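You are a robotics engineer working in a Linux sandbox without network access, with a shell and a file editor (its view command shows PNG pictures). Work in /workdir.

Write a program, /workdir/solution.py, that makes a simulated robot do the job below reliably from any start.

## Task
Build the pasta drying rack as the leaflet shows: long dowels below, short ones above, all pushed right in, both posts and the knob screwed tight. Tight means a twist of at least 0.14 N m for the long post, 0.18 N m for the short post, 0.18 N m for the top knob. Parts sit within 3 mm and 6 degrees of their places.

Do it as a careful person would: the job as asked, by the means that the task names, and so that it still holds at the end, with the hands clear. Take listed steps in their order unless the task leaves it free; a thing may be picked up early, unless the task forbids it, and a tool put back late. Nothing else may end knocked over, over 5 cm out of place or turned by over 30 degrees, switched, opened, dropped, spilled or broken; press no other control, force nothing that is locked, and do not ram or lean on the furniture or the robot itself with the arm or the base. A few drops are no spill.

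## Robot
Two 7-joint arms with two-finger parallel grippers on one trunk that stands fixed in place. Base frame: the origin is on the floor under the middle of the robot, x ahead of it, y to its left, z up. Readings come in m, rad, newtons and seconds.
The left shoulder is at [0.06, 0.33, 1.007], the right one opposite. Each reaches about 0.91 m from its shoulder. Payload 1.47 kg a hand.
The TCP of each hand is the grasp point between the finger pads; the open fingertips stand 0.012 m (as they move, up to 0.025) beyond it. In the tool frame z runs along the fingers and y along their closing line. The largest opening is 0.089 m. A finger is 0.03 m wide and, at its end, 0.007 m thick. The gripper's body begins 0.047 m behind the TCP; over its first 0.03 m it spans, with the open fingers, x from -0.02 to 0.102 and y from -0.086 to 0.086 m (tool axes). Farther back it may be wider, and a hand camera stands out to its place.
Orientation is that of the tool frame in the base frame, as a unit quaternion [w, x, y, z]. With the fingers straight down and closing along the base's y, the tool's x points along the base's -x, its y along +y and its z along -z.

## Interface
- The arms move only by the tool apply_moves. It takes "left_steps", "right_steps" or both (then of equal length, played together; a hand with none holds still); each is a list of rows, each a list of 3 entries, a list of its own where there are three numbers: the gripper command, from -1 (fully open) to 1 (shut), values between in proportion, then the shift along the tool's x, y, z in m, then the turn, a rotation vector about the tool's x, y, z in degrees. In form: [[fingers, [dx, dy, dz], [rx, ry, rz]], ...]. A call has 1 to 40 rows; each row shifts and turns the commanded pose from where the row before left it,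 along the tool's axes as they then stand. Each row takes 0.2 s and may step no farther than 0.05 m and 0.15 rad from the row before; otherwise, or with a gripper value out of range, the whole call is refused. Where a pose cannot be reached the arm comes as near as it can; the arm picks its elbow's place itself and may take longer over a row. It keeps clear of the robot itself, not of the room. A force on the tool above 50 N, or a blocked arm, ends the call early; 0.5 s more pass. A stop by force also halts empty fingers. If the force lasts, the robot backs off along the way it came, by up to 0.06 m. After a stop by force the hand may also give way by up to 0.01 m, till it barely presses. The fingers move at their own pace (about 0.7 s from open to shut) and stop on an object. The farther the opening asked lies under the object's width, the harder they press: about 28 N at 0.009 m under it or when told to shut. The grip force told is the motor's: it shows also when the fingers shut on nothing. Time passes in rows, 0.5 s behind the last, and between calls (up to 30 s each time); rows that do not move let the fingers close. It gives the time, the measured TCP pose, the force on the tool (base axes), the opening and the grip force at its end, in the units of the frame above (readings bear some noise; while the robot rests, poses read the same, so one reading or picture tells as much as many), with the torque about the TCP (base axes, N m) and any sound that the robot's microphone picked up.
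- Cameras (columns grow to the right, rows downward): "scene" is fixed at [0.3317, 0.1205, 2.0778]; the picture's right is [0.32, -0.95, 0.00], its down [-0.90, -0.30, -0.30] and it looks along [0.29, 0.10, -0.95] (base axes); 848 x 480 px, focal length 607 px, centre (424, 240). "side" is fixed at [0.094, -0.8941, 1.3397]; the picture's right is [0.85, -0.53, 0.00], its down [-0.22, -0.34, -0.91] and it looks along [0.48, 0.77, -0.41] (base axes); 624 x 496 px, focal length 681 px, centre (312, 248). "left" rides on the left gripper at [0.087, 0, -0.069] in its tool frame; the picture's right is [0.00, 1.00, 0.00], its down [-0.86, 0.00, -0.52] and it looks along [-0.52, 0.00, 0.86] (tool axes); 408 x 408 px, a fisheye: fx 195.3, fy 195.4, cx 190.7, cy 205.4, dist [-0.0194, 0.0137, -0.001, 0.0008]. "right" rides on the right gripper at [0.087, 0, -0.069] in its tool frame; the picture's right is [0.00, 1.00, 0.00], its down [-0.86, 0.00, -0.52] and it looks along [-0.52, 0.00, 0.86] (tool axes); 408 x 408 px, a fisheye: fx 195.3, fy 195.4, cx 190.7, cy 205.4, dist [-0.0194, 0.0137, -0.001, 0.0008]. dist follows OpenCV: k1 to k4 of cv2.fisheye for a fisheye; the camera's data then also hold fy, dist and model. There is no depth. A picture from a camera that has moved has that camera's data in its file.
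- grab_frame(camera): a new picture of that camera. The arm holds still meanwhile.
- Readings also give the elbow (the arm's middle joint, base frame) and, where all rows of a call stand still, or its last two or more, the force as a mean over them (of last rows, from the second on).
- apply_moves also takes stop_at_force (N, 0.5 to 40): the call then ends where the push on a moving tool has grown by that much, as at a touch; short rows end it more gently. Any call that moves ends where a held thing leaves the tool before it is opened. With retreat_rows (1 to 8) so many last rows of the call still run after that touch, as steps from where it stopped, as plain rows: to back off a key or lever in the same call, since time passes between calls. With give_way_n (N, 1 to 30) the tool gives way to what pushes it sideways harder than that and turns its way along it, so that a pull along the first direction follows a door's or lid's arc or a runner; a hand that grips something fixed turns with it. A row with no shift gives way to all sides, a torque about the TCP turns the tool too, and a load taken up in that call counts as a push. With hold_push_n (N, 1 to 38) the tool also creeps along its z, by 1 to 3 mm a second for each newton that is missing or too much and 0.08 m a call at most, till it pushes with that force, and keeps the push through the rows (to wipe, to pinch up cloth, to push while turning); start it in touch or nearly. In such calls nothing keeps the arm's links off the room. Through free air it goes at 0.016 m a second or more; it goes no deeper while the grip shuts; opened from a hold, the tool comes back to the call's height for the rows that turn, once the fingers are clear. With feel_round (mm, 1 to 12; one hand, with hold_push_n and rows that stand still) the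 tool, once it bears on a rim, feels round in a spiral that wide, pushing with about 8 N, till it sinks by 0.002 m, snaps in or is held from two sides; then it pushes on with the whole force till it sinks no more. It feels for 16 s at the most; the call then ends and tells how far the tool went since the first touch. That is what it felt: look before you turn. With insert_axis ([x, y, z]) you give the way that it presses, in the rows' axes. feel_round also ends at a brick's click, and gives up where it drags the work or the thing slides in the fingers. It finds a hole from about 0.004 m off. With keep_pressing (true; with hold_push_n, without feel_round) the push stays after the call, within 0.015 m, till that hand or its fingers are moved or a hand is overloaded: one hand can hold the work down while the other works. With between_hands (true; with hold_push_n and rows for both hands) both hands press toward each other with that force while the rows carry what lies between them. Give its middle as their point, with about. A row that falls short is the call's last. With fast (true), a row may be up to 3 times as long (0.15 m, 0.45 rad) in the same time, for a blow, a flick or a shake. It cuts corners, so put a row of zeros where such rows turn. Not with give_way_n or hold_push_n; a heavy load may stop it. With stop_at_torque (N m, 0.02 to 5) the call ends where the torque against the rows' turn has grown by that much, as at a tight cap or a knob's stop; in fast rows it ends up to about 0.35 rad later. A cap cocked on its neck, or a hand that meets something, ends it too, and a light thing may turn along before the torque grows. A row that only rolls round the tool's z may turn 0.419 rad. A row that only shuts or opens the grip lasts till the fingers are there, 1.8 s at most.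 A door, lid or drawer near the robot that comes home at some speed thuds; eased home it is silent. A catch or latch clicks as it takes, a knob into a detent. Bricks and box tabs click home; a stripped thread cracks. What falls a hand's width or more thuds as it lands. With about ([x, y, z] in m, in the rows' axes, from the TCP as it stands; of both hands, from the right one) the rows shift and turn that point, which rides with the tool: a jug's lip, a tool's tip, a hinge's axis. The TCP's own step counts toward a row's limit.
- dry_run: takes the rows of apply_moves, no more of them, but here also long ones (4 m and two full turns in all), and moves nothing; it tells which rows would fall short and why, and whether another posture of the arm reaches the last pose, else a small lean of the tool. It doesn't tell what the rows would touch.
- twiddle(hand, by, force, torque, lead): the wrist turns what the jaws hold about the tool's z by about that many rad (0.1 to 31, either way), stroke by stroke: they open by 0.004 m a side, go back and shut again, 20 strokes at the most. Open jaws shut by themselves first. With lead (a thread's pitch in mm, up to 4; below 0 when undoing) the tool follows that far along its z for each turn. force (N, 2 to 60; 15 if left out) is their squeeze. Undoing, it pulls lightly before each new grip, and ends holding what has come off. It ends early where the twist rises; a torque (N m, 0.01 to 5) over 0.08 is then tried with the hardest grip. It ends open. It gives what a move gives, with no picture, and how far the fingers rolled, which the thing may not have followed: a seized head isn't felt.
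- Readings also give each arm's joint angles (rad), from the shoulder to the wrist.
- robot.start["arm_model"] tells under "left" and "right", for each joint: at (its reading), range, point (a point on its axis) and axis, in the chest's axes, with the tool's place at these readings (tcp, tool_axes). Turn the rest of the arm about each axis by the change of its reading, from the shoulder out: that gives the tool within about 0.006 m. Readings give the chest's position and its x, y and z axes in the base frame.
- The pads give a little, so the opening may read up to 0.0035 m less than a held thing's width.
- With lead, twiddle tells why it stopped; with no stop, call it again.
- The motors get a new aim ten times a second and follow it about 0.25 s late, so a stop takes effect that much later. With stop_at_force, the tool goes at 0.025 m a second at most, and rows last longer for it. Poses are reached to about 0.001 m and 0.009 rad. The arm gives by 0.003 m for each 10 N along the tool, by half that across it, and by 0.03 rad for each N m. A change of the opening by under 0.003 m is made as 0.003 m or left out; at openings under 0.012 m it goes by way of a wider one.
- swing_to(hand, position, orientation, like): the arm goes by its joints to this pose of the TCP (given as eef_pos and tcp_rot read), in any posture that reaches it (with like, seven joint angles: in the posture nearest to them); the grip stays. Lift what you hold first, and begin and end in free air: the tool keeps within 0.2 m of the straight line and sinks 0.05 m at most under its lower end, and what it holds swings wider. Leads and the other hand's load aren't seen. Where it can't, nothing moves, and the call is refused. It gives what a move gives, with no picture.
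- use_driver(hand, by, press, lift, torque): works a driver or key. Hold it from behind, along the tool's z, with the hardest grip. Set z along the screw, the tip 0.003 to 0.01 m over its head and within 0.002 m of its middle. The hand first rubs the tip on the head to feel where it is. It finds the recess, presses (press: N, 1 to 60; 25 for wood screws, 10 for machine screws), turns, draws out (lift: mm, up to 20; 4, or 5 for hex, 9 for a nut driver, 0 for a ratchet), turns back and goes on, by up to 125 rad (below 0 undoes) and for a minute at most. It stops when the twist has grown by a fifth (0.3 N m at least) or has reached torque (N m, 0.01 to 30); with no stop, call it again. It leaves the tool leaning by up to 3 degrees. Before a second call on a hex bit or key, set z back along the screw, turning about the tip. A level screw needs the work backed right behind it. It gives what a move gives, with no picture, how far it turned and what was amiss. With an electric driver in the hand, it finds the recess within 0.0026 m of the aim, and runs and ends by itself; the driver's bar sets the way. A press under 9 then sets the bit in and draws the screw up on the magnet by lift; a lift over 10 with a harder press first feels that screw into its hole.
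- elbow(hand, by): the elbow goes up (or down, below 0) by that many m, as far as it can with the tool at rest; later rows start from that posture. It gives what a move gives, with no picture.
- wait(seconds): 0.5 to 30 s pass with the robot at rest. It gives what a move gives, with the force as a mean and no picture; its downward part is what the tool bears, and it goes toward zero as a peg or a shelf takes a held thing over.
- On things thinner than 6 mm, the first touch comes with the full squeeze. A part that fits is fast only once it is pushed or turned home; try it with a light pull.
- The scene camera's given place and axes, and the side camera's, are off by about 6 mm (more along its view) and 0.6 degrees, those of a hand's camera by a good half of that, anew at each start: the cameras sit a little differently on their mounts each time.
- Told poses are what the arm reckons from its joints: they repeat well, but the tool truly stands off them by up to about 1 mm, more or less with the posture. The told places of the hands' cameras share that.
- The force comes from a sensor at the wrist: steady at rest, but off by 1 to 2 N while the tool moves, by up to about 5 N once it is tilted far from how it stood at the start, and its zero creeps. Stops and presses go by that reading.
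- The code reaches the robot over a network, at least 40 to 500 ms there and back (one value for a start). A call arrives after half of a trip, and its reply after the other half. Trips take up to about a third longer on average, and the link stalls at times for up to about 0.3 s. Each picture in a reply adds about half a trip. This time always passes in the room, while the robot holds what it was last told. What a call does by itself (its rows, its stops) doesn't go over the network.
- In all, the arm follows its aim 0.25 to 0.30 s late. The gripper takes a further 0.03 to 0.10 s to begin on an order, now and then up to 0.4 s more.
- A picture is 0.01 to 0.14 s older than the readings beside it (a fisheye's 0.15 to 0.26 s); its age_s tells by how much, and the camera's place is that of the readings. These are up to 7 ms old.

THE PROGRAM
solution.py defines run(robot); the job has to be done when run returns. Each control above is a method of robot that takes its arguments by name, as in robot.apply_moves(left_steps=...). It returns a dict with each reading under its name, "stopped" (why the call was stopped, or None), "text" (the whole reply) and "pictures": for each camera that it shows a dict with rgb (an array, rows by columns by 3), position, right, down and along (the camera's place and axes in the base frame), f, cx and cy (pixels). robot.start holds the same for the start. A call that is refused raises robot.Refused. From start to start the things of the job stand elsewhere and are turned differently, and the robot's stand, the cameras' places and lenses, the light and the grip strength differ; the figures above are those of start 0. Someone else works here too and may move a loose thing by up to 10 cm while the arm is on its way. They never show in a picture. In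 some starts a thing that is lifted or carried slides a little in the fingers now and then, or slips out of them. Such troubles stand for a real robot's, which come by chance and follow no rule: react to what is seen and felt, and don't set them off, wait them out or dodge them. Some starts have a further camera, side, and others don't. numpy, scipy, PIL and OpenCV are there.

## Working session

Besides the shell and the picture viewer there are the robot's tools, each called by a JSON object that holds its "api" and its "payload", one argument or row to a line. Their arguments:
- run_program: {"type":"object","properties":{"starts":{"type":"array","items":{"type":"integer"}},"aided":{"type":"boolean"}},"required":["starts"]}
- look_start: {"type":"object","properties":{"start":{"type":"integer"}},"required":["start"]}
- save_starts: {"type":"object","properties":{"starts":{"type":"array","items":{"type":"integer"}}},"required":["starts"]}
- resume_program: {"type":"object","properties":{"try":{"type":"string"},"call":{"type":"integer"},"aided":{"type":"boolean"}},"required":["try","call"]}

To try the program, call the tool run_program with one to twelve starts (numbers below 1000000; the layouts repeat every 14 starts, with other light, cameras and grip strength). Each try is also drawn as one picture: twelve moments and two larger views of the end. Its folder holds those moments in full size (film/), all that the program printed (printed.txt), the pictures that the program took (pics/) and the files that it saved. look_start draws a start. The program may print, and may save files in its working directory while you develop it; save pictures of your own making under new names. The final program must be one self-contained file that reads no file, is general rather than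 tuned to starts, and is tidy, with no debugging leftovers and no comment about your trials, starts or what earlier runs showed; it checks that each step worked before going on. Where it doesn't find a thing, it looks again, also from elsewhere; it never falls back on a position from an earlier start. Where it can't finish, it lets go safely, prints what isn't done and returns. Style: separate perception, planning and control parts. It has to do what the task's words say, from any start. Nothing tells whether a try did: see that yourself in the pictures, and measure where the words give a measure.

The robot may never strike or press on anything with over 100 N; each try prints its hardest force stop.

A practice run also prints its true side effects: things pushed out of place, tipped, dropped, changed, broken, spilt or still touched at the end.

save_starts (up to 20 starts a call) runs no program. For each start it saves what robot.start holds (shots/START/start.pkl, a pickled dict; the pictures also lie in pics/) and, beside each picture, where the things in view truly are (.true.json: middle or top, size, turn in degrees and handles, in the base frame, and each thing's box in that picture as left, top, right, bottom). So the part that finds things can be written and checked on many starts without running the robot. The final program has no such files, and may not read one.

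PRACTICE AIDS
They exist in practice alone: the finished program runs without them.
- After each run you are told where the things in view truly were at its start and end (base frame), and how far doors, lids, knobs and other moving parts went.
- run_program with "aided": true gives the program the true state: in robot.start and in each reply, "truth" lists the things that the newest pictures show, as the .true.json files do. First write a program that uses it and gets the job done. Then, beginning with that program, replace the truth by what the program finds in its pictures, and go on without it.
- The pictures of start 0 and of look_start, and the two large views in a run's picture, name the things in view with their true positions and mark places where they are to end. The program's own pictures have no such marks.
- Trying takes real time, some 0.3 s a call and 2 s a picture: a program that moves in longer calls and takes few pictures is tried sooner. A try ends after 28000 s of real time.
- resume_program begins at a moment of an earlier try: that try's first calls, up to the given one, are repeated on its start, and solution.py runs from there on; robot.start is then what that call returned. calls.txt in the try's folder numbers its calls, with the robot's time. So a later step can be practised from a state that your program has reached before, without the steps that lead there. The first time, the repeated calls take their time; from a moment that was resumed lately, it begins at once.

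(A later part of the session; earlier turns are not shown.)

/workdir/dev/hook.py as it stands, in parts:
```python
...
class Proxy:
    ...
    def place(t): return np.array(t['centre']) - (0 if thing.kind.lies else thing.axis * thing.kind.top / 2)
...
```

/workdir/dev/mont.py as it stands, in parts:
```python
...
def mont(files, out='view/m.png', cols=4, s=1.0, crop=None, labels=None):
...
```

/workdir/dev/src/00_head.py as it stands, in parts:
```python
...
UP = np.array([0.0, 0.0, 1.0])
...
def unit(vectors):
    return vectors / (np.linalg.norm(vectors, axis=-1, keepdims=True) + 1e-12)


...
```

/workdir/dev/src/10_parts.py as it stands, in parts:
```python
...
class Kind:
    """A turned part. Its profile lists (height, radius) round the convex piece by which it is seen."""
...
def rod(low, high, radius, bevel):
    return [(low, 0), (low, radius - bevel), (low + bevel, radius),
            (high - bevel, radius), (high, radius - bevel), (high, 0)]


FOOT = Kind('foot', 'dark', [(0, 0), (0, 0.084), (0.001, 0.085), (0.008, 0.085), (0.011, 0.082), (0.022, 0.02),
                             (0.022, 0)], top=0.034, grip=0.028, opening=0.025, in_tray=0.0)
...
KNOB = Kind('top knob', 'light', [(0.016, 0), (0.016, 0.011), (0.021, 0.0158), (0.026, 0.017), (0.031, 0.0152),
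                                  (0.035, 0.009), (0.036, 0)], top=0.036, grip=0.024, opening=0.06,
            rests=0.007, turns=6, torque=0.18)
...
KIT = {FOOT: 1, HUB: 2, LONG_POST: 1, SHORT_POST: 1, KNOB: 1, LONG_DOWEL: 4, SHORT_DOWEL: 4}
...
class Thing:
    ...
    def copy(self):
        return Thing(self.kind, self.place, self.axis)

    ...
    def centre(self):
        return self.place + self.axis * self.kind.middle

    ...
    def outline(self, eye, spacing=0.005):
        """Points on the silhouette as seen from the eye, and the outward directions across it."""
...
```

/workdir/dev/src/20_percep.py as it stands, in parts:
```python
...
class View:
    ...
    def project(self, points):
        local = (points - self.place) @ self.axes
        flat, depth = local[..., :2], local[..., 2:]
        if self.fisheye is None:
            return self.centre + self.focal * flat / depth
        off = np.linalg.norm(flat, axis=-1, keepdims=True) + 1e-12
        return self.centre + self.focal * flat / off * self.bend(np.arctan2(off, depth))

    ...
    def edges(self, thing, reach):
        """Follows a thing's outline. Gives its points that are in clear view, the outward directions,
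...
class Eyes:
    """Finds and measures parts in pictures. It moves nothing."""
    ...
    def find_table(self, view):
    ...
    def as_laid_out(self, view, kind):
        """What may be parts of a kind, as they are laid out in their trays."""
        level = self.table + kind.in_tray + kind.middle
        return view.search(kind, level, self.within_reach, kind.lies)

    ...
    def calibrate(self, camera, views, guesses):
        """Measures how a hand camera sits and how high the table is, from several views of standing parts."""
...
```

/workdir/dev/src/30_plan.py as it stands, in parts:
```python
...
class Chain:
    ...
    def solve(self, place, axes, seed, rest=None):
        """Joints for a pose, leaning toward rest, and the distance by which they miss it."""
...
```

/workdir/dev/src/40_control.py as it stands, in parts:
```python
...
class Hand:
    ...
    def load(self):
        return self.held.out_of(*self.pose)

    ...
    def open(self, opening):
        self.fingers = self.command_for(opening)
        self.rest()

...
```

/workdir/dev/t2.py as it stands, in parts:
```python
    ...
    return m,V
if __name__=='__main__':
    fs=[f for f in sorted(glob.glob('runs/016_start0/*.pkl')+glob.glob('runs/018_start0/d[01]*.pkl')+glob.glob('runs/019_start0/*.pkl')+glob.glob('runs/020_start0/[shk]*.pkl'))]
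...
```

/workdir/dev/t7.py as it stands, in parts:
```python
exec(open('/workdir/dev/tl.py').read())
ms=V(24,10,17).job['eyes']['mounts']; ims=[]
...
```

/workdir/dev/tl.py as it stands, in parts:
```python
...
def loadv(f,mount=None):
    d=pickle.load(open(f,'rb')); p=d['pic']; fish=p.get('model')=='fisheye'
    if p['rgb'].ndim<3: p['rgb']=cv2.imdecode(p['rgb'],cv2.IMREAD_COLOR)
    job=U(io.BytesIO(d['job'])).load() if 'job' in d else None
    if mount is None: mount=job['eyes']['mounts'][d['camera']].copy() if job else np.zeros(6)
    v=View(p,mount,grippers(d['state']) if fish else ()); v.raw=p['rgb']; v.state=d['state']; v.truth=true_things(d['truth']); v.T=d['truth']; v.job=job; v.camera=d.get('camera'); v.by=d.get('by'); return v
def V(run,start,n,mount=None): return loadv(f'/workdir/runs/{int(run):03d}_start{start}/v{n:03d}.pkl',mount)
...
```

View /workdir/view/m.png

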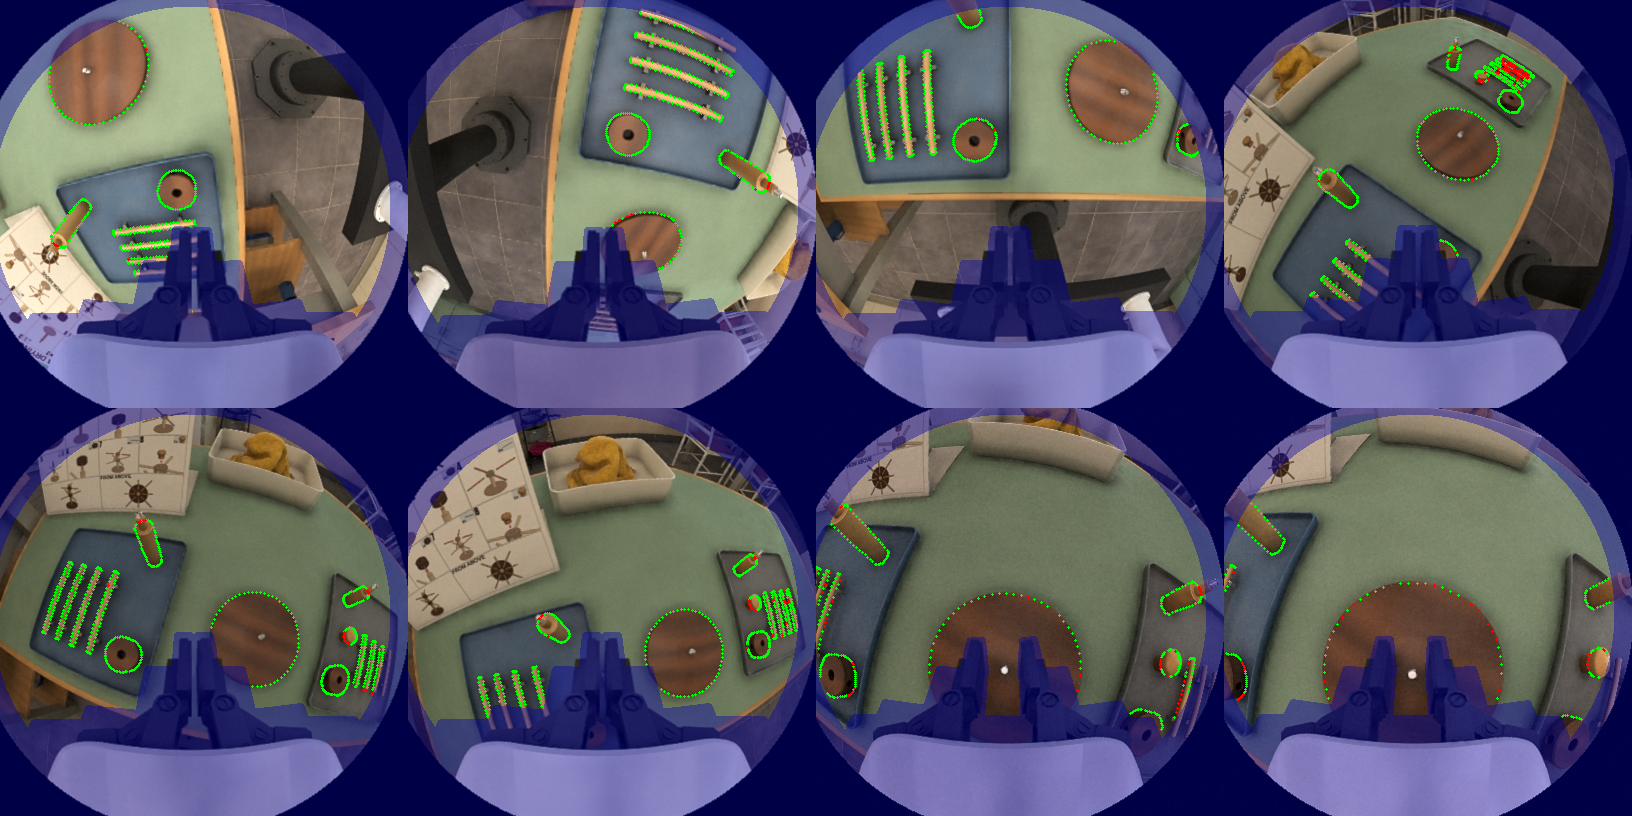

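```bash
cd /workdir && cat > dev/t8.py <<'E'
exec(open('/workdir/dev/tl.py').read())
# per-camera: mount + per-view small pose + object xy (+-0.3mm) ; report residual by kind / by edge direction / by image radius
def analyse(views,intr=False):
    m=views[0].mount; parts=[t for t in views[0].truth if not t.lying]
    for it in range(3):
        R=[];G=[];I=[]
        for vi,v in enumerate(views):
            for t in v.truth:
                if np.linalg.norm(t.centre-v.place)>0.42: continue
                p,a,o,f=v.edges(t,7 if it==0 else 3); p,a,o=p[f],a[f],o[f]
                if len(p)<8: continue
                d=np.linalg.norm(p-v.place,axis=1,keepdims=True); u=v.project(p); n=unit(v.project(p+1e-4*a)-u)
                J=np.c_[-a@v.axes/d,np.cross(a,(p-v.place)/d)@v.axes]*195
                J=np.c_[J,n,np.sum(n*(u-v.centre),1)]
                R.append(J);G.append(o*195); I.append(np.c_[np.full(len(p),list(KIT).index(t.kind)),np.full(len(p),vi),np.linalg.norm(u-v.centre,axis=1),a[:,2],p[:,2]-t.place[2],d])
        R,G,I=map(np.concatenate,(R,G,I)); S=np.array([.004]*3+[.006]*3+([1,1,.01] if intr else [1e-9]*3))
        K=np.eye(7)[I[:,0].astype(int)]; A=np.c_[R*S,K]; x=np.zeros(A.shape[1])
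        for w in (3,1,.6,.6):
            W=1/(1+((G-A@x)/w)**2)**2; x=np.linalg.solve(A.T@(A*W[:,None])+np.eye(len(x))*.1,A.T@(W*G))
        m+=x[:6]*S[:6]
        for v in views: v.centre=v.centre+x[6:8]*S[6:8]; v.focal=v.focal*(1+x[8]*S[8])
    return G-A@x,I,x[9:]
if __name__=='__main__':
  for s in (1,10,12):
    for cam,ns in (('right',range(2,8)),('left',range(8,14))):
      for intr in (False,True):
        m=np.zeros(6); vs=[V(24,s,n,m) for n in ns]; c0,f0=vs[0].centre.copy(),vs[0].focal[0]
        r,I,sw=analyse(vs,intr)
        print(s,cam,m[:3]*1000,np.degrees(m[3:]),'mad %.2f'%(1.48*np.median(abs(r))),'swell',sw,'intr',vs[0].centre-c0,'%.4f'%(vs[0].focal[0]/f0))
E
python dev/t8.py
```

```text
1 right [ 2.66 -3.69  2.09] [-0.34 -0.16 -0.16] mad 0.61 swell [ 0.41  0.01  0.   -0.02  0.19  0.   -0.38] intr [0. 0.] 1.0000
1 right [ 3.98 -3.97 -0.38] [ 0.08  0.71 -0.13] mad 0.54 swell [ 0.39  0.06  0.   -0.    0.2   0.   -0.38] intr [ 3.59 -1.51] 1.0072
1 left [ 0.93  0.24 -3.17] [-0.38 -0.01 -0.21] mad 0.46 swell [ 0.39 -0.2   0.03  0.    0.26 -0.36  0.  ] intr [0. 0.] 1.0000
1 left [ 1.13  1.27 -7.58] [-0.97  0.06 -0.21] mad 0.41 swell [ 0.31 -0.18  0.03  0.    0.22 -0.35  0.  ] intr [0.33 2.44] 1.0112
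10 right [ 4.66 -3.71 -4.57] [ 0.05 -0.12  0.01] mad 0.43 swell [ 0.54 -0.05  0.    0.09  0.45  0.   -0.36] intr [0. 0.] 1.0000
10 right [ 4.67 -2.53 -6.96] [-0.27  0.11  0.02] mad 0.42 swell [ 0.48 -0.05  0.    0.08  0.47  0.   -0.35] intr [0.7  1.66] 1.0065
10 left [-2.25  0.01  1.19] [0.07 0.28 0.03] mad 0.39 swell [ 0.45 -0.45  0.01  0.    0.   -0.31  0.  ] intr [0. 0.] 1.0000
10 left [-1.56 -0.27 -1.73] [0.15 0.49 0.05] mad 0.40 swell [ 0.37 -0.51  0.01  0.    0.   -0.31  0.  ] intr [ 1.06 -0.46] 1.0077
12 right [ 2.85 -2.43 -8.1 ] [-0.54 -0.07 -0.26] mad 0.48 swell [ 0.44  0.08  0.    0.01  0.05  0.   -0.39] intr [0. 0.] 1.0000
12 right [  1.68  -0.78 -16.88] [-1.32  0.11 -0.17] mad 0.43 swell [ 0.21  0.14  0.   -0.02  0.04  0.   -0.37] intr [-0.13  3.54] 1.0252
12 left [ 3.39 -1.93 -4.07] [-0.39  0.09 -0.56] mad 0.37 swell [ 0.55 -0.15  0.02  0.    0.   -0.34  0.  ] intr [0. 0.] 1.0000
12 left [  3.99  -0.29 -11.04] [-0.82  0.06 -0.54] mad 0.33 swell [ 0.37 -0.11  0.03  0.    0.   -0.34  0.  ] intr [0.25 2.29] 1.0192
```

```bash
cd /workdir && cat > dev/t9.py <<'E'
exec(open('/workdir/dev/t8.py').read().split("if __name__")[0])
rows=[]
for s in (1,10,12):
    for cam,ns in (('right',list(range(2,8))+([14,15,16] if s==10 else [])),('left',list(range(8,14))+([14,15,16] if s!=10 else []))):
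        m=np.zeros(6); vs=[V(24,s,n,m) for n in ns]
        r,I,sw=analyse(vs); rows.append(np.c_[r+sw[I[:,0].astype(int)],I])
R=np.concatenate(rows)
for k,kind in enumerate(KIT):
    Q=R[R[:,1]==k]; print(kind.name)
    for lo,hi in ((-1,-.7),(-.7,-.45),(-.45,-.2),(-.2,.2),(.2,.45),(.45,.7),(.7,1)):
        o=f'   az {lo:5.2f}..{hi:5.2f}'
        for dl,dh in ((0,.26),(.26,.34),(.34,.6)):
            q=Q[(Q[:,4]>=lo)&(Q[:,4]<hi)&(Q[:,6]>=dl)&(Q[:,6]<dh)]
            o+=f' | n={len(q):4d} {np.median(q[:,0]):5.2f}px' if len(q)>10 else ' |               '
        print(o)
E
python dev/t9.py 2>&1 | head -48
python - <<'E'
exec(open('/workdir/dev/tl.py').read())
ims=[]
for s,n,c in ((10,16,(90,160,300,330)),(1,11,(150,80,320,220)),(12,16,(90,160,300,330)),(10,10,(110,100,220,190))):
    v=V(24,s,n); im=v.raw[c[1]:c[3],c[0]:c[2]]; im=np.clip(im*(200/np.percentile(im,98)),0,255).astype(np.uint8); ims.append(cv2.resize(im,(735,595),interpolation=cv2.INTER_CUBIC))
mont(ims,cols=2)
E
```

```text
foot
   az -1.00..-0.70 |                |                |               
   az -0.70..-0.45 |                |                | n=  58 -0.50px
   az -0.45..-0.20 |                | n=  70 -0.47px | n= 144 -0.37px
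   az -0.20.. 0.20 |                | n= 298 -0.00px | n= 305  0.16px
   az  0.20.. 0.45 | n= 204  0.91px | n= 180  0.56px | n= 347  0.60px
   az  0.45.. 0.70 | n=  18  1.03px |                | n= 614  0.87px
   az  0.70.. 1.00 |                |                | n=  52  1.04px
hub
   az -1.00..-0.70 |                | n=  22  0.15px |               
   az -0.70..-0.45 |                | n=  73 -0.15px | n=  64 -0.17px
   az -0.45..-0.20 |                | n= 158 -0.13px | n= 128 -0.13px
   az -0.20.. 0.20 |                | n= 917 -0.26px | n= 213  0.03px
   az  0.20.. 0.45 |                | n= 493 -0.12px | n=  96 -0.02px
   az  0.45.. 0.70 |                | n= 121 -0.56px | n= 108 -0.09px
   az  0.70.. 1.00 |                | n=  30 -0.27px |               
long post
   az -1.00..-0.70 |                | n=  24  1.23px |               
   az -0.70..-0.45 |                | n=  38  1.01px | n=  96  0.55px
   az -0.45..-0.20 |                | n=  52  0.54px | n= 110  0.15px
   az -0.20.. 0.20 | n=  33  0.05px | n= 452 -0.00px | n= 306 -0.10px
   az  0.20.. 0.45 |                | n=  79 -0.20px |               
   az  0.45.. 0.70 |                | n=  87 -0.24px |               
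   az  0.70.. 1.00 |                | n=  28  0.44px |               
short post
   az -1.00..-0.70 |                | n=  26  0.48px |               
   az -0.70..-0.45 |                | n=  44  0.43px | n= 106  0.33px
   az -0.45..-0.20 |                | n=  40  0.58px | n= 102  0.13px
   az -0.20.. 0.20 | n=  20 -0.02px | n= 234 -0.05px | n= 371 -0.18px
   az  0.20.. 0.45 |                | n=  68  0.08px | n=  34 -0.13px
   az  0.45.. 0.70 |                | n=  47 -0.30px | n=  75  0.01px
   az  0.70.. 1.00 | n=  14 -0.16px | n=  19  0.13px | n=  17  1.48px
top knob
   az -1.00..-0.70 |                |                |               
   az -0.70..-0.45 | n=  18  1.52px | n=  37  1.28px | n=  33  1.01px
   az -0.45..-0.20 | n=  12  1.00px | n=  76  0.45px | n=  44 -0.82px
   az -0.20.. 0.20 | n=  12 -0.83px | n= 212 -0.14px | n=  68 -0.33px
   az  0.20.. 0.45 |                | n= 129  0.42px | n=  52  0.42px
   az  0.45.. 0.70 |                | n=  69  0.59px | n=  90  0.46px
   az  0.70.. 1.00 | n=  12  0.48px | n=  40  0.51px |               
long dowel
   az -1.00..-0.70 |                | n=  20 -1.63px | n=  29 -1.65px
   az -0.70..-0.45 |                | n= 114 -0.39px | n= 418 -0.49px
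   az -0.45..-0.20 |                | n= 233 -0.13px | n= 143 -0.51px
   az -0.20.. 0.20 |                | n= 314 -0.24px | n= 264 -0.34px
   az  0.20.. 0.45 |                | n= 273 -0.36px | n= 175 -0.31px
   az  0.45.. 0.70 |                | n= 165 -0.38px | n= 508 -0.31px
   az  0.70.. 1.00 |                |                | n=  39 -0.05px
```

View /workdir/view/m.png

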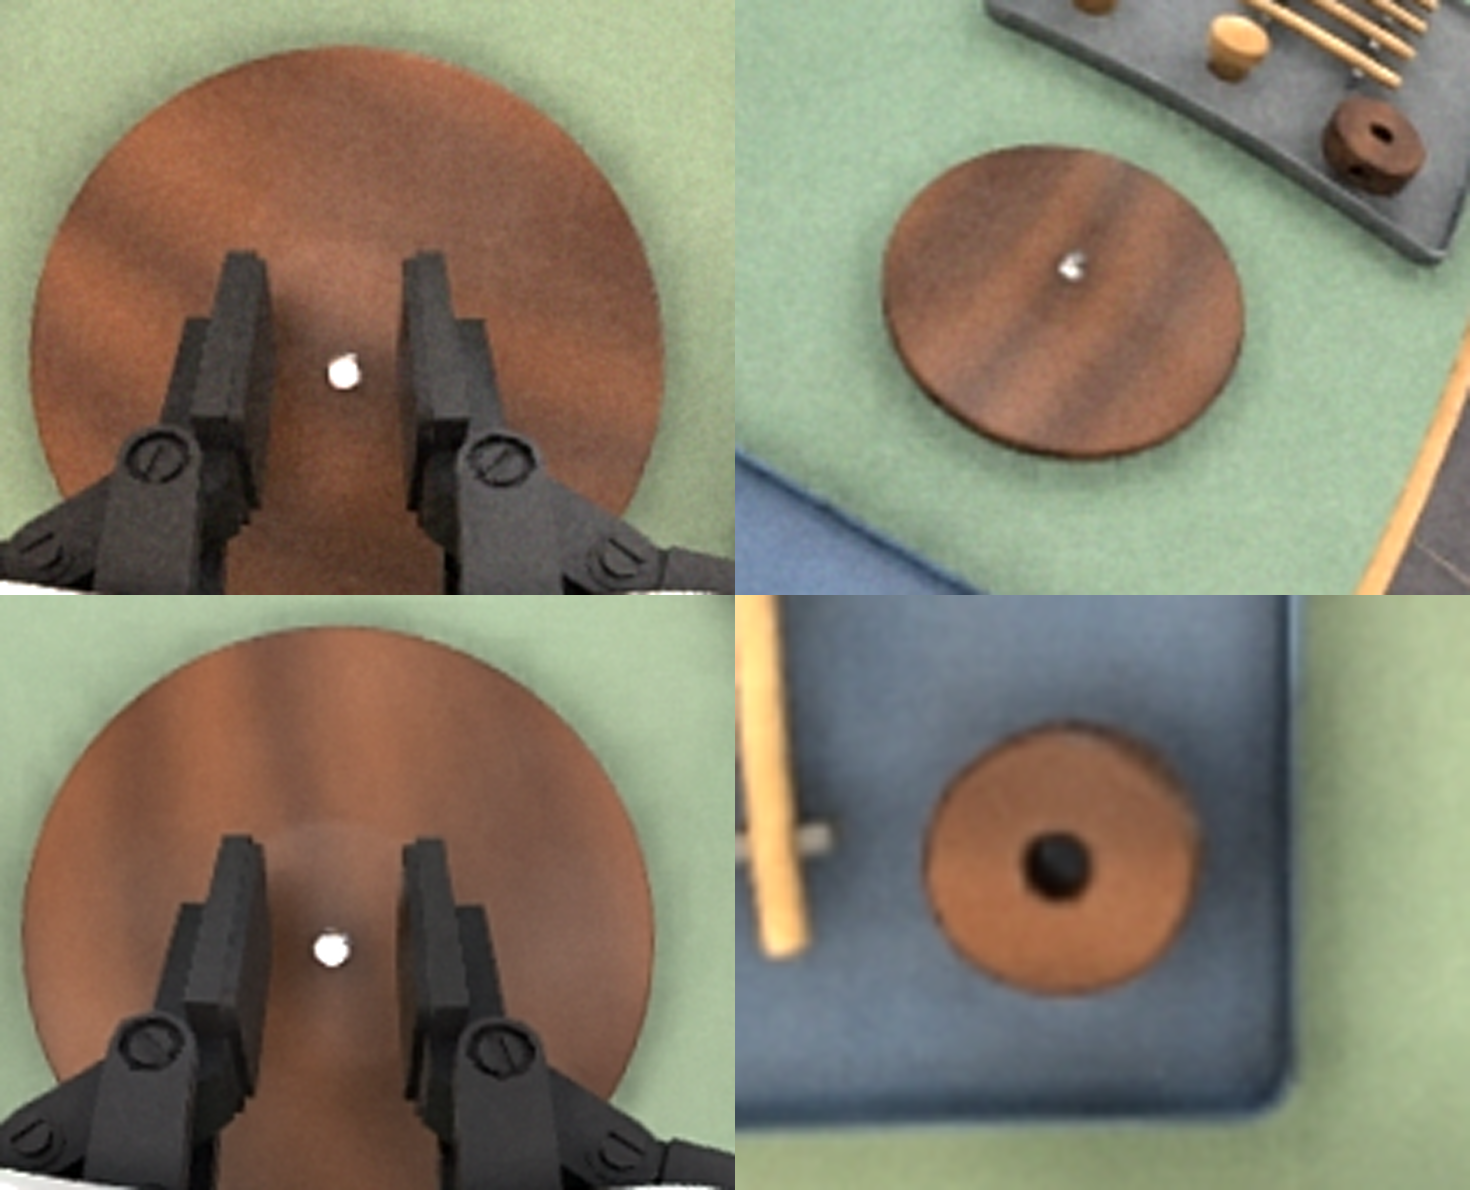

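```bash
cd /workdir && cat > dev/t10.py <<'E'
exec(open('/workdir/dev/tl.py').read())
import scipy.sparse as sp, scipy.sparse.linalg as sl
FOOT.profile=np.array([(0.001,0),(0.001,0.0845),(0.0015,0.085),(0.011,0.085),(0.013,0.083),(0.022,0.03),(0.022,0)])
groups=[]
for s in (1,10,12):
    for cam,ns in (('right',list(range(2,8))+([14,15,16,17] if s==10 else [])),('left',list(range(8,14))+([14,15,16,17] if s!=10 else []))):
        m=V(24,s,17).job['eyes']['mounts'][cam].copy(); groups.append((s,cam,m,[V(24,s,n,m) for n in ns]))
def solve(free_f=False):
    cols={}; sig=[]
    def col(name,s):
        if name not in cols: cols[name]=len(sig); sig.append(s)
        return cols[name]
    I=[];J=[];X=[];G=[];n0=0
    for s,cam,m,vs in groups:
        for vi,v in enumerate(vs):
            for t in v.truth:
                if np.linalg.norm(t.centre-v.place)>0.42: continue
                p,a,o,f=v.edges(t,4); p,a,o=p[f],a[f],o[f]
                if len(p)<8: continue
                d=np.linalg.norm(p-v.place,axis=1,keepdims=True); u=v.project(p); nn=unit(v.project(p+1e-4*a)-u); r=np.arange(len(p))+n0; n0+=len(p); G.append(o*195)
                def add(name,sg,vals,sel=slice(None)): c=col(name,sg); I.append(r[sel]); J.append(np.full(len(r[sel]),c)); X.append(vals[sel]*sg)
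                Jm=np.c_[-a@v.axes/d,np.cross(a,(p-v.place)/d)@v.axes]*195
                for k in range(6): add(('m',s,cam,k),.004 if k<3 else .006,Jm[:,k]); add(('v',s,cam,vi,k),.0004 if k<3 else .0008,Jm[:,k])
                key=(s,t.kind.name,tuple(np.round(t.place,3))); a_=a/d*195
                for k in range(2): add(('o',key,k),.0003,a_[:,k])
                if t.lying: add(('o',key,'yaw'),.005,np.cross(p-t.centre,a_)[:,2])
                if free_f: add(('S','f'),.01,np.sum(nn*(u-v.centre),1)); add(('S','cx'),1,nn[:,0]); add(('S','cy'),1,nn[:,1])
                h=(p-t.place)@t.axis; rad=unit(p-t.place-h[:,None]*t.axis); ar=np.sum(a_*rad,1); az=a_@t.axis
                frac=(h-t.kind.profile[0,0])/t.kind.length
                if t.lying:
                    add(('S','dowel r'),.001,ar); add(('S','dowel z'),.001,a_[:,2]); add(('S','dowel half'),.001,az*np.sign(h))
                elif t.kind is FOOT or t.kind is KNOB:
                    for hh in np.unique(np.round(h,4)):
                        sel=np.abs(h-hh)<1e-4; add(('S',t.kind.name,hh,'r'),.002,ar,sel); add(('S',t.kind.name,hh,'z'),.002,az,sel)
                else:
                    nm=t.kind.name.split()[-1]; add(('S',nm,'r'),.001,ar); add(('S',nm,'low'),.002,az,frac<.1); add(('S',nm,'high'),.002,az,frac>.9)
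    A=sp.csr_matrix((np.concatenate(X),(np.concatenate(I),np.concatenate(J))),shape=(n0,len(sig))); G=np.concatenate(G); x=np.zeros(len(sig))
    for w in (3,1,.6,.6):
        W=1/(1+((G-A@x)/w)**2)**2/0.6**2; H=(A.T@sp.diags(W)@A).toarray()+np.eye(len(x)); x=np.linalg.solve(H,A.T@(W*G))
    sd=np.sqrt(np.diag(np.linalg.inv(H))); print('mad',1.48*np.median(abs(G-A@x)))
    print('; '.join(f"{' '.join(map(str,k[1:]))} {x[c]*sig[c]*(1000 if sig[c]<.9 else 1):.2f}({sd[c]*sig[c]*(1000 if sig[c]<.9 else 1):.2f})" for k,c in sorted(cols.items(),key=str) if k[0]=='S'))
    for s,cam,m,vs in groups:
        m+=[x[cols[('m',s,cam,k)]]*sig[cols[('m',s,cam,k)]] for k in range(6)]
    pv=np.array([x[c]*sig[c] for k,c in cols.items() if k[0]=='v']).reshape(-1,6); print('per view sd',pv.std(0)[:3]*1000,np.degrees(pv.std(0)[3:]))
solve(); solve()
for s,cam,m,vs in groups: print(s,cam,m[:3]*1000,np.degrees(m[3:]))
pickle.dump({(s,cam):m.copy() for s,cam,m,vs in groups},open('dev/mount24.pkl','wb'))
solve(True)
E
python dev/t10.py
```

```text
mad 0.25330839611150774
dowel half -0.76(0.04); dowel r -0.63(0.02); dowel z 1.31(0.20); foot 0.0015 r 0.31(0.12); foot 0.0015 z 3.07(0.54); foot 0.011 r 0.13(0.07); foot 0.011 z 0.29(0.26); foot 0.013 r 0.38(1.45); foot 0.013 z 0.08(1.24); hub high -1.24(0.23); hub low 0.34(0.24); hub r 0.19(0.04); post high 0.05(0.23); post low -1.38(0.22); post r -0.15(0.03); top knob 0.021 r 0.52(0.29); top knob 0.021 z -2.81(0.55); top knob 0.026 r -0.38(0.06); top knob 0.026 z 3.47(0.41); top knob 0.031 r 0.90(0.21); top knob 0.031 z 0.09(0.34)
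per view sd [0.28 0.26 0.25] [0.02 0.02 0.01]
mad 0.2526095058675901
dowel half -0.74(0.04); dowel r -0.62(0.02); dowel z 1.28(0.20); foot 0.0015 r 0.28(0.11); foot 0.0015 z 2.95(0.49); foot 0.011 r 0.11(0.07); foot 0.011 z 0.33(0.26); foot 0.013 r 0.36(1.44); foot 0.013 z 0.10(1.23); hub high -1.16(0.23); hub low 0.33(0.24); hub r 0.16(0.04); post high 0.04(0.23); post low -1.38(0.22); post r -0.14(0.03); top knob 0.021 r 0.44(0.30); top knob 0.021 z -2.95(0.56); top knob 0.026 r -0.35(0.06); top knob 0.026 z 3.39(0.41); top knob 0.031 r 0.92(0.21); top knob 0.031 z 0.06(0.34)
per view sd [0.28 0.26 0.26] [0.02 0.02 0.01]
1 right [ 3.24 -1.58  1.53] [ 0.   -0.21 -0.17]
1 left [ 0.94  0.76 -3.85] [-0.3  -0.05 -0.18]
10 right [ 4.07 -1.95 -4.88] [ 0.3  -0.04 -0.02]
10 left [-1.61 -1.02  0.06] [-0.15  0.18  0.07]
12 right [ 2.54 -2.13 -7.67] [-0.51  0.04 -0.27]
12 left [ 3.76 -1.51 -4.19] [-0.32 -0.02 -0.5 ]
mad 0.2524903594362735
cx 0.14(0.12); cy -0.05(0.11); dowel half -0.73(0.04); dowel r -0.63(0.02); dowel z 1.17(0.21); f 1.70(0.84); foot 0.0015 r 0.26(0.12); foot 0.0015 z 2.98(0.50); foot 0.011 r 0.12(0.07); foot 0.011 z 0.31(0.26); foot 0.013 r 0.33(1.44); foot 0.013 z 0.04(1.23); hub high -1.24(0.24); hub low 0.30(0.24); hub r 0.18(0.04); post high 0.02(0.23); post low -1.42(0.22); post r -0.14(0.03); top knob 0.021 r 0.40(0.29); top knob 0.021 z -3.01(0.55); top knob 0.026 r -0.36(0.06); top knob 0.026 z 3.47(0.41); top knob 0.031 r 0.95(0.21); top knob 0.031 z -0.00(0.34)
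per view sd [0.28 0.26 0.24] [0.02 0.02 0.01]
```

```bash
cd /workdir && python - <<'E'
exec(open('/workdir/dev/tl.py').read())
M=pickle.load(open('dev/mount24.pkl','rb')); ims=[]
M0=pickle.load(open('dev/mount0.pkl','rb'))[0]
vs=[V(24,s,n,M[s,c]) for s,c,n in ((1,'right',2),(1,'right',3),(12,'right',3),(12,'right',4),(10,'right',16),(12,'left',16),(12,'right',6),(1,'right',7))]+[loadv(f'runs/{f}.pkl',M0['right']) for f in ('020_start0/k0','023_start0/k1','023_start0/k2','023_start0/k3')]
for v in vs:
    k=[t for t in v.truth if t.kind is KNOB][0]; u=v.project(k.place+UP*.018); r=195*0.028/np.linalg.norm(k.centre-v.place); S=300/(2*r)
    A=np.array([[S,0,150-S*u[0]],[0,S,150-S*u[1]]]); im=cv2.warpAffine(v.raw,A,(300,300),flags=cv2.INTER_CUBIC); im=np.clip(im*(220/np.percentile(im,99)),0,255).astype(np.uint8)
    KNOB.profile=np.array([(0,0),(0,.012),(.028,.0168),(.031,.0166),(.034,.013),(.036,.006),(.036,0)])
    for p in v.project(k.outline(v.place)[0]): cv2.circle(im,tuple(np.round(A@[*p,1]).astype(int).tolist()),1,(0,255,0),-1)
    ims.append(im)
mont(ims,cols=4)
E
```

```text
(no output)
```

View /workdir/view/m.png

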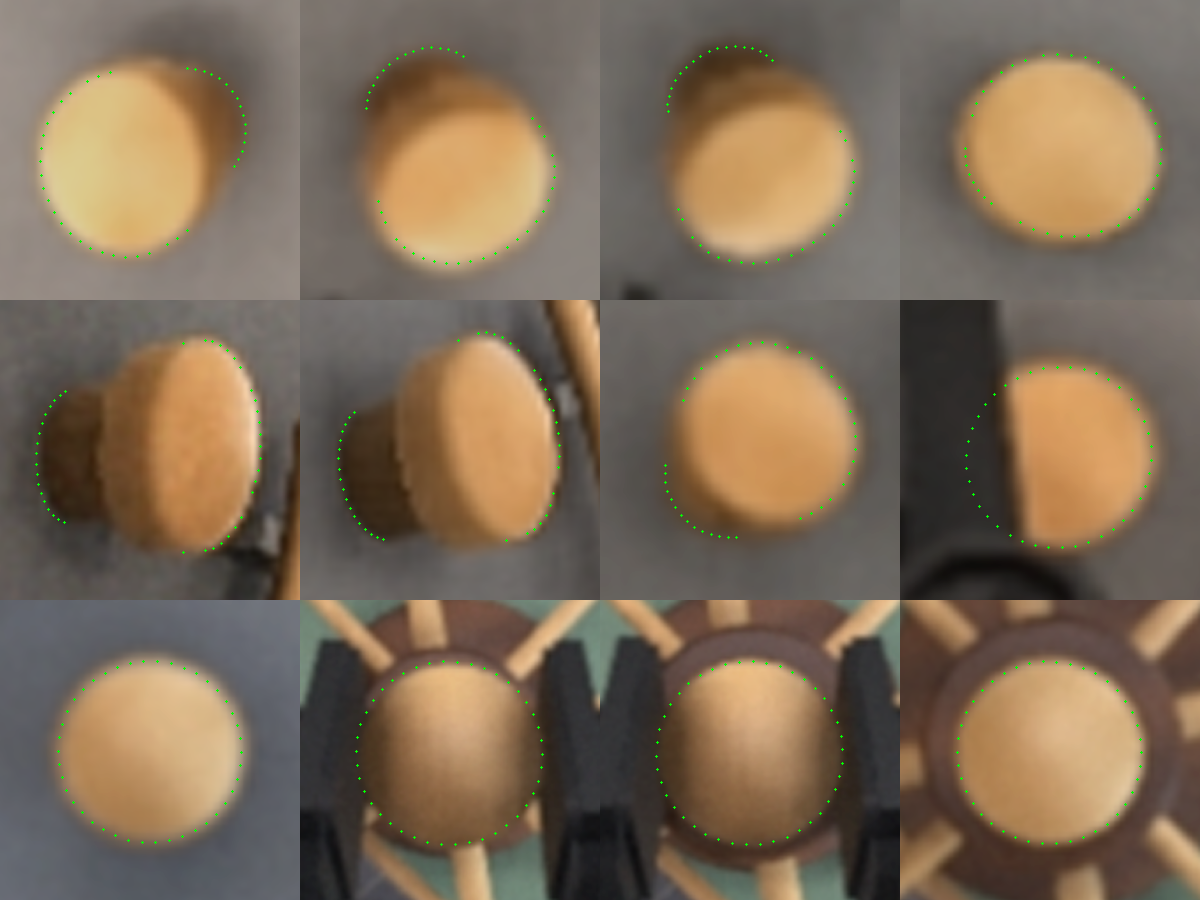

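```bash
cd /workdir && python - <<'E'
p='dev/src/10_parts.py'; s=open(p).read()
a=s.index("FOOT = Kind("); b=s.index("KIT = {")
s=s[:a]+'''FOOT = Kind('foot', 'dark', [(0, 0), (0, 0.081), (0.004, 0.0852), (0.0113, 0.0852), (0.013, 0.083), (0.022, 0.025),
                             (0.022, 0)], top=0.034, grip=0.028, opening=0.025, in_tray=0.0)
HUB = Kind('hub', 'dark', rod(0, 0.026, 0.029, 0.002), top=0.026, grip=0.013, opening=0.072)
LONG_POST = Kind('long post', 'light', rod(0, 0.105, 0.014, 0.0003), top=0.143, grip=0.0735, opening=0.06,
                 rests=0.004, turns=3, torque=0.14)
SHORT_POST = Kind('short post', 'light', rod(0, 0.062, 0.014, 0.0003), top=0.1, grip=0.035, opening=0.06,
                  rests=0.004, turns=3, torque=0.18)
KNOB = Kind('top knob', 'light', [(0.017, 0), (0.017, 0.0165), (0.018, 0.017), (0.031, 0.017), (0.034, 0.012),
                                  (0.036, 0.004), (0.036, 0)], top=0.036, grip=0.024, opening=0.06,
            rests=0.007, turns=6, torque=0.18)
LONG_DOWEL = Kind('long dowel', 'light', rod(-0.0775, 0.0775, 0.005, 0.001), top=0.0775, grip=0.0, opening=0.028,
                  in_tray=0.021)
SHORT_DOWEL = Kind('short dowel', 'light', rod(-0.0575, 0.0575, 0.005, 0.001), top=0.0575, grip=0.0, opening=0.028,
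                   in_tray=0.021)
'''+s[b:]
open(p,'w').write(s)
E
sed -i '/^FOOT.profile=/d; s/^solve(True)//' dev/t10.py; python dev/t10.py | tail -9
cat > dev/t11.py <<'E'
exec(open('/workdir/dev/tl.py').read())
M=pickle.load(open('dev/mount24.pkl','rb'))
class B:
    hands={}
class H: pass
for side,sg in (('left',1),('right',-1)):
    h=H(); h.chain=H(); h.chain.shoulder=np.array([.06,.33*sg,1.]); B.hands[side]=h
for s in (1,10,12):
    e=Eyes(B); sc=V(24,s,1); e.find_table(sc); parts=[p for k,c in KIT.items() if not k.lies for p in e.as_laid_out(sc,k)[:c]]
    hubs=sorted((p for p in parts if p.kind is HUB),key=lambda h:h.place[1])
    for cam,ns,hub in (('right',range(2,8),hubs[0]),('left',range(8,14),hubs[1])):
        vs=[V(24,s,n,e.mounts[cam]) for n in ns]; ps,tab=e.calibrate(cam,vs,[p for p in parts if abs(p.place[1]-hub.place[1])<.3]); d=e.mounts[cam]-M[s,cam]
        print(s,cam,'dmount',d[:3]*1000,np.degrees(d[3:]),'table %.1f'%(tab*1000-740),[(p.kind.name[:4],round(p.support,2),np.round(min((p.place-t.place for t in vs[0].truth+vs[2].truth if t.kind is p.kind),key=np.linalg.norm)[:2]*1000,1).tolist()) for p in ps])
E
python dev/t11.py
```

```text
mad 0.2576838695781348
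dowel half -0.74(0.04); dowel r -0.63(0.02); dowel z 1.25(0.20); foot 0.004 r 0.46(0.12); foot 0.004 z 12.08(0.42); foot 0.0113 r -0.11(0.07); foot 0.0113 z 0.07(0.25); foot 0.013 r 0.04(1.65); foot 0.013 z 0.07(1.31); hub high -0.72(0.23); hub low -0.24(0.24); hub r 0.17(0.04); post high -0.69(0.23); post low -0.78(0.22); post r -0.14(0.03); top knob 0.017 r -0.36(0.78); top knob 0.017 z 0.60(1.21); top knob 0.018 r -1.53(0.15); top knob 0.018 z -2.11(0.63); top knob 0.0223 r -0.58(0.17); top knob 0.0223 z 0.00(2.00); top knob 0.0267 r -0.50(0.14); top knob 0.0267 z 0.00(2.00); top knob 0.031 r -0.50(0.08); top knob 0.031 z -0.49(0.25)
per view sd [0.27 0.26 0.24] [0.02 0.02 0.01]
1 right [ 3.2  -1.52  1.56] [ 0.02 -0.2  -0.17]
1 left [ 0.98  0.76 -3.79] [-0.3  -0.06 -0.18]
10 right [ 4.18 -1.93 -4.83] [ 0.31 -0.05 -0.02]
10 left [-1.64 -1.02  0.08] [-0.15  0.19  0.08]
12 right [ 2.46 -2.11 -7.64] [-0.51  0.06 -0.27]
12 left [ 3.78 -1.48 -4.13] [-0.31 -0.02 -0.5 ]
1 right dmount [-0.09  0.27 -1.14] [-0.05  0.06  0.03] table 1.9 [('foot', np.float64(1.0), [-1.0, -1.5]), ('hub', np.float64(0.92), [-0.3, -0.6]), ('shor', np.float64(0.89), [-1.0, -0.8]), ('top ', np.float64(0.8), [-0.6, -0.6])]
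1 left dmount [ 0.98 -0.58  0.1 ] [-0.06 -0.07  0.08] table -1.8 [('foot', np.float64(0.98), [-0.5, -1.2]), ('hub', np.float64(0.87), [0.1, 0.5]), ('long', np.float64(0.91), [0.8, -0.8])]
10 right dmount [-0.7  -0.84 -0.65] [-0.08  0.13  0.03] table -0.7 [('foot', np.float64(0.99), [0.4, 0.3]), ('hub', np.float64(0.9), [0.2, 0.3]), ('shor', np.float64(0.85), [0.7, -0.4]), ('top ', np.float64(0.79), [1.3, -0.3])]
10 left dmount [-1.01 -0.55  0.8 ] [-0.02  0.17 -0.21] table -2.6 [('foot', np.float64(0.76), [1.8, -4.2]), ('hub', np.float64(0.87), [-0.1, 0.7]), ('long', np.float64(0.88), [0.9, 1.1])]
12 right dmount [-0.71  0.03 -0.41] [-0.02  0.03  0.09] table -0.0 [('foot', np.float64(0.99), [-0.5, 1.3]), ('hub', np.float64(0.89), [-0.6, 0.5]), ('shor', np.float64(0.92), [-0.7, 0.4]), ('top ', np.float64(0.81), [-0.7, 0.5])]
12 left dmount [ 0.35  0.14 -0.11] [ 0.02 -0.   -0.01] table -0.5 [('foot', np.float64(1.0), [-0.2, 0.0]), ('hub', np.float64(0.84), [-0.1, 0.1]), ('long', np.float64(0.92), [-0.4, -0.4])]
```

```bash
cd /workdir && python - <<'E'
exec(open('/workdir/dev/tl.py').read())
M=pickle.load(open('dev/mount24.pkl','rb')); ims=[]
for s,c,n in ((10,'left',8),(10,'left',11),(10,'left',12),(10,'left',13),(1,'right',3),(1,'right',5)):
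    v=V(24,s,n,M[s,c]); k=[t for t in v.truth if t.kind is FOOT][0]; u=v.project(k.centre); r=195*0.1/np.linalg.norm(k.centre-v.place); S=480/(2*r)
    A=np.array([[S,0,240-S*u[0]],[0,S,240-S*u[1]]]); im=cv2.warpAffine(v.raw,A,(480,480),flags=cv2.INTER_CUBIC)
    p,a,o,f=v.edges(k,4); d=np.linalg.norm(p-v.place,axis=1)
    for P,Q,ok in zip(v.project(p),v.project(p+a*(o*d)[:,None]),f):
        cv2.circle(im,tuple(np.round(A@[*P,1]).astype(int).tolist()),1,(0,255,255),-1)
        if ok: cv2.circle(im,tuple(np.round(A@[*Q,1]).astype(int).tolist()),2,(255,0,0),-1)
    ims.append(im); print(np.round(o[f]*195,1)[::3], np.round(a[f,2],1)[::3])
mont(ims,cols=3)
E
```

```text
[-2.5 -2.3 -2.  -1.5 -0.1 -2.5 -2.7 -1.3  0.4 -0.3 -0.5 -0.5 -0.4 -0.2 -0.2 -0.1] [-0.2 -0.2 -0.1 -0.  -0.1 -0.2 -0.2  0.1  0.2  0.6  0.6  0.5  0.4  0.3  0.2  0. ]
[-2.7 -2.6 -2.6 -2.6  1.1 -1.9 -2.3 -2.5 -0.2 -0.2 -0.4 -0.3 -0.2 -0.1 -0.1 -0.1 -0.   0.   0.3  0.1 -0.   0.7] [-0.4 -0.4 -0.3 -0.2 -0.  -0.2 -0.3 -0.4  0.   0.2  0.4  0.5  0.6  0.7  0.7  0.7  0.7  0.6  0.5  0.4  0.2  0. ]
[-1.9  0.2  0.5  0.4  0.2  0.1 -0.2 -0.2 -0.4 -0.4 -0.5 -0.4 -0.6 -0.2 -0.1  0.2] [-0.   0.1  0.2  0.3  0.4  0.5  0.5  0.5  0.5  0.5  0.5  0.4  0.4  0.3  0.2  0.1]
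[-2.4  0.3  0.4 -2.  -2.4  0.4 -0.   0.1 -0.2 -0.  -0.1  0.  -0.1 -0.3 -0.3 -0.1 -0.2  0.1  0.1] [-0.2 -0.  -0.1 -0.2 -0.2  0.   0.2  0.3  0.4  0.5  0.6  0.6  0.6  0.6  0.5  0.5  0.4  0.3  0.1]
[-1.8 -1.6  1.2  1.2 -0.1  0.2 -2.3  1.   0.8  0.4  0.2 -0.1 -0.3 -0.4 -0.5 -0.8 -0.6 -0.7 -0.8 -0.9 -0.6  0. ] [-0.2 -0.2 -0.1 -0.  -0.1 -0.2 -0.2  0.1  0.2  0.4  0.5  0.5  0.6  0.6  0.6  0.6  0.6  0.5  0.4  0.3  0.2  0. ]
[-3.  -3.2 -3.  -0.5  0.7 -2.3 -2.5 -2.9 -0.9 -0.7 -0.6 -0.6 -0.3 -0.2  0.1  0.1  0.2  0.2  0.6  0.6  0.6  0.6] [-0.3 -0.3 -0.2 -0.1 -0.  -0.2 -0.3 -0.3  0.   0.2  0.4  0.5  0.6  0.6  0.7  0.7  0.6  0.6  0.5  0.4  0.2  0. ]
```

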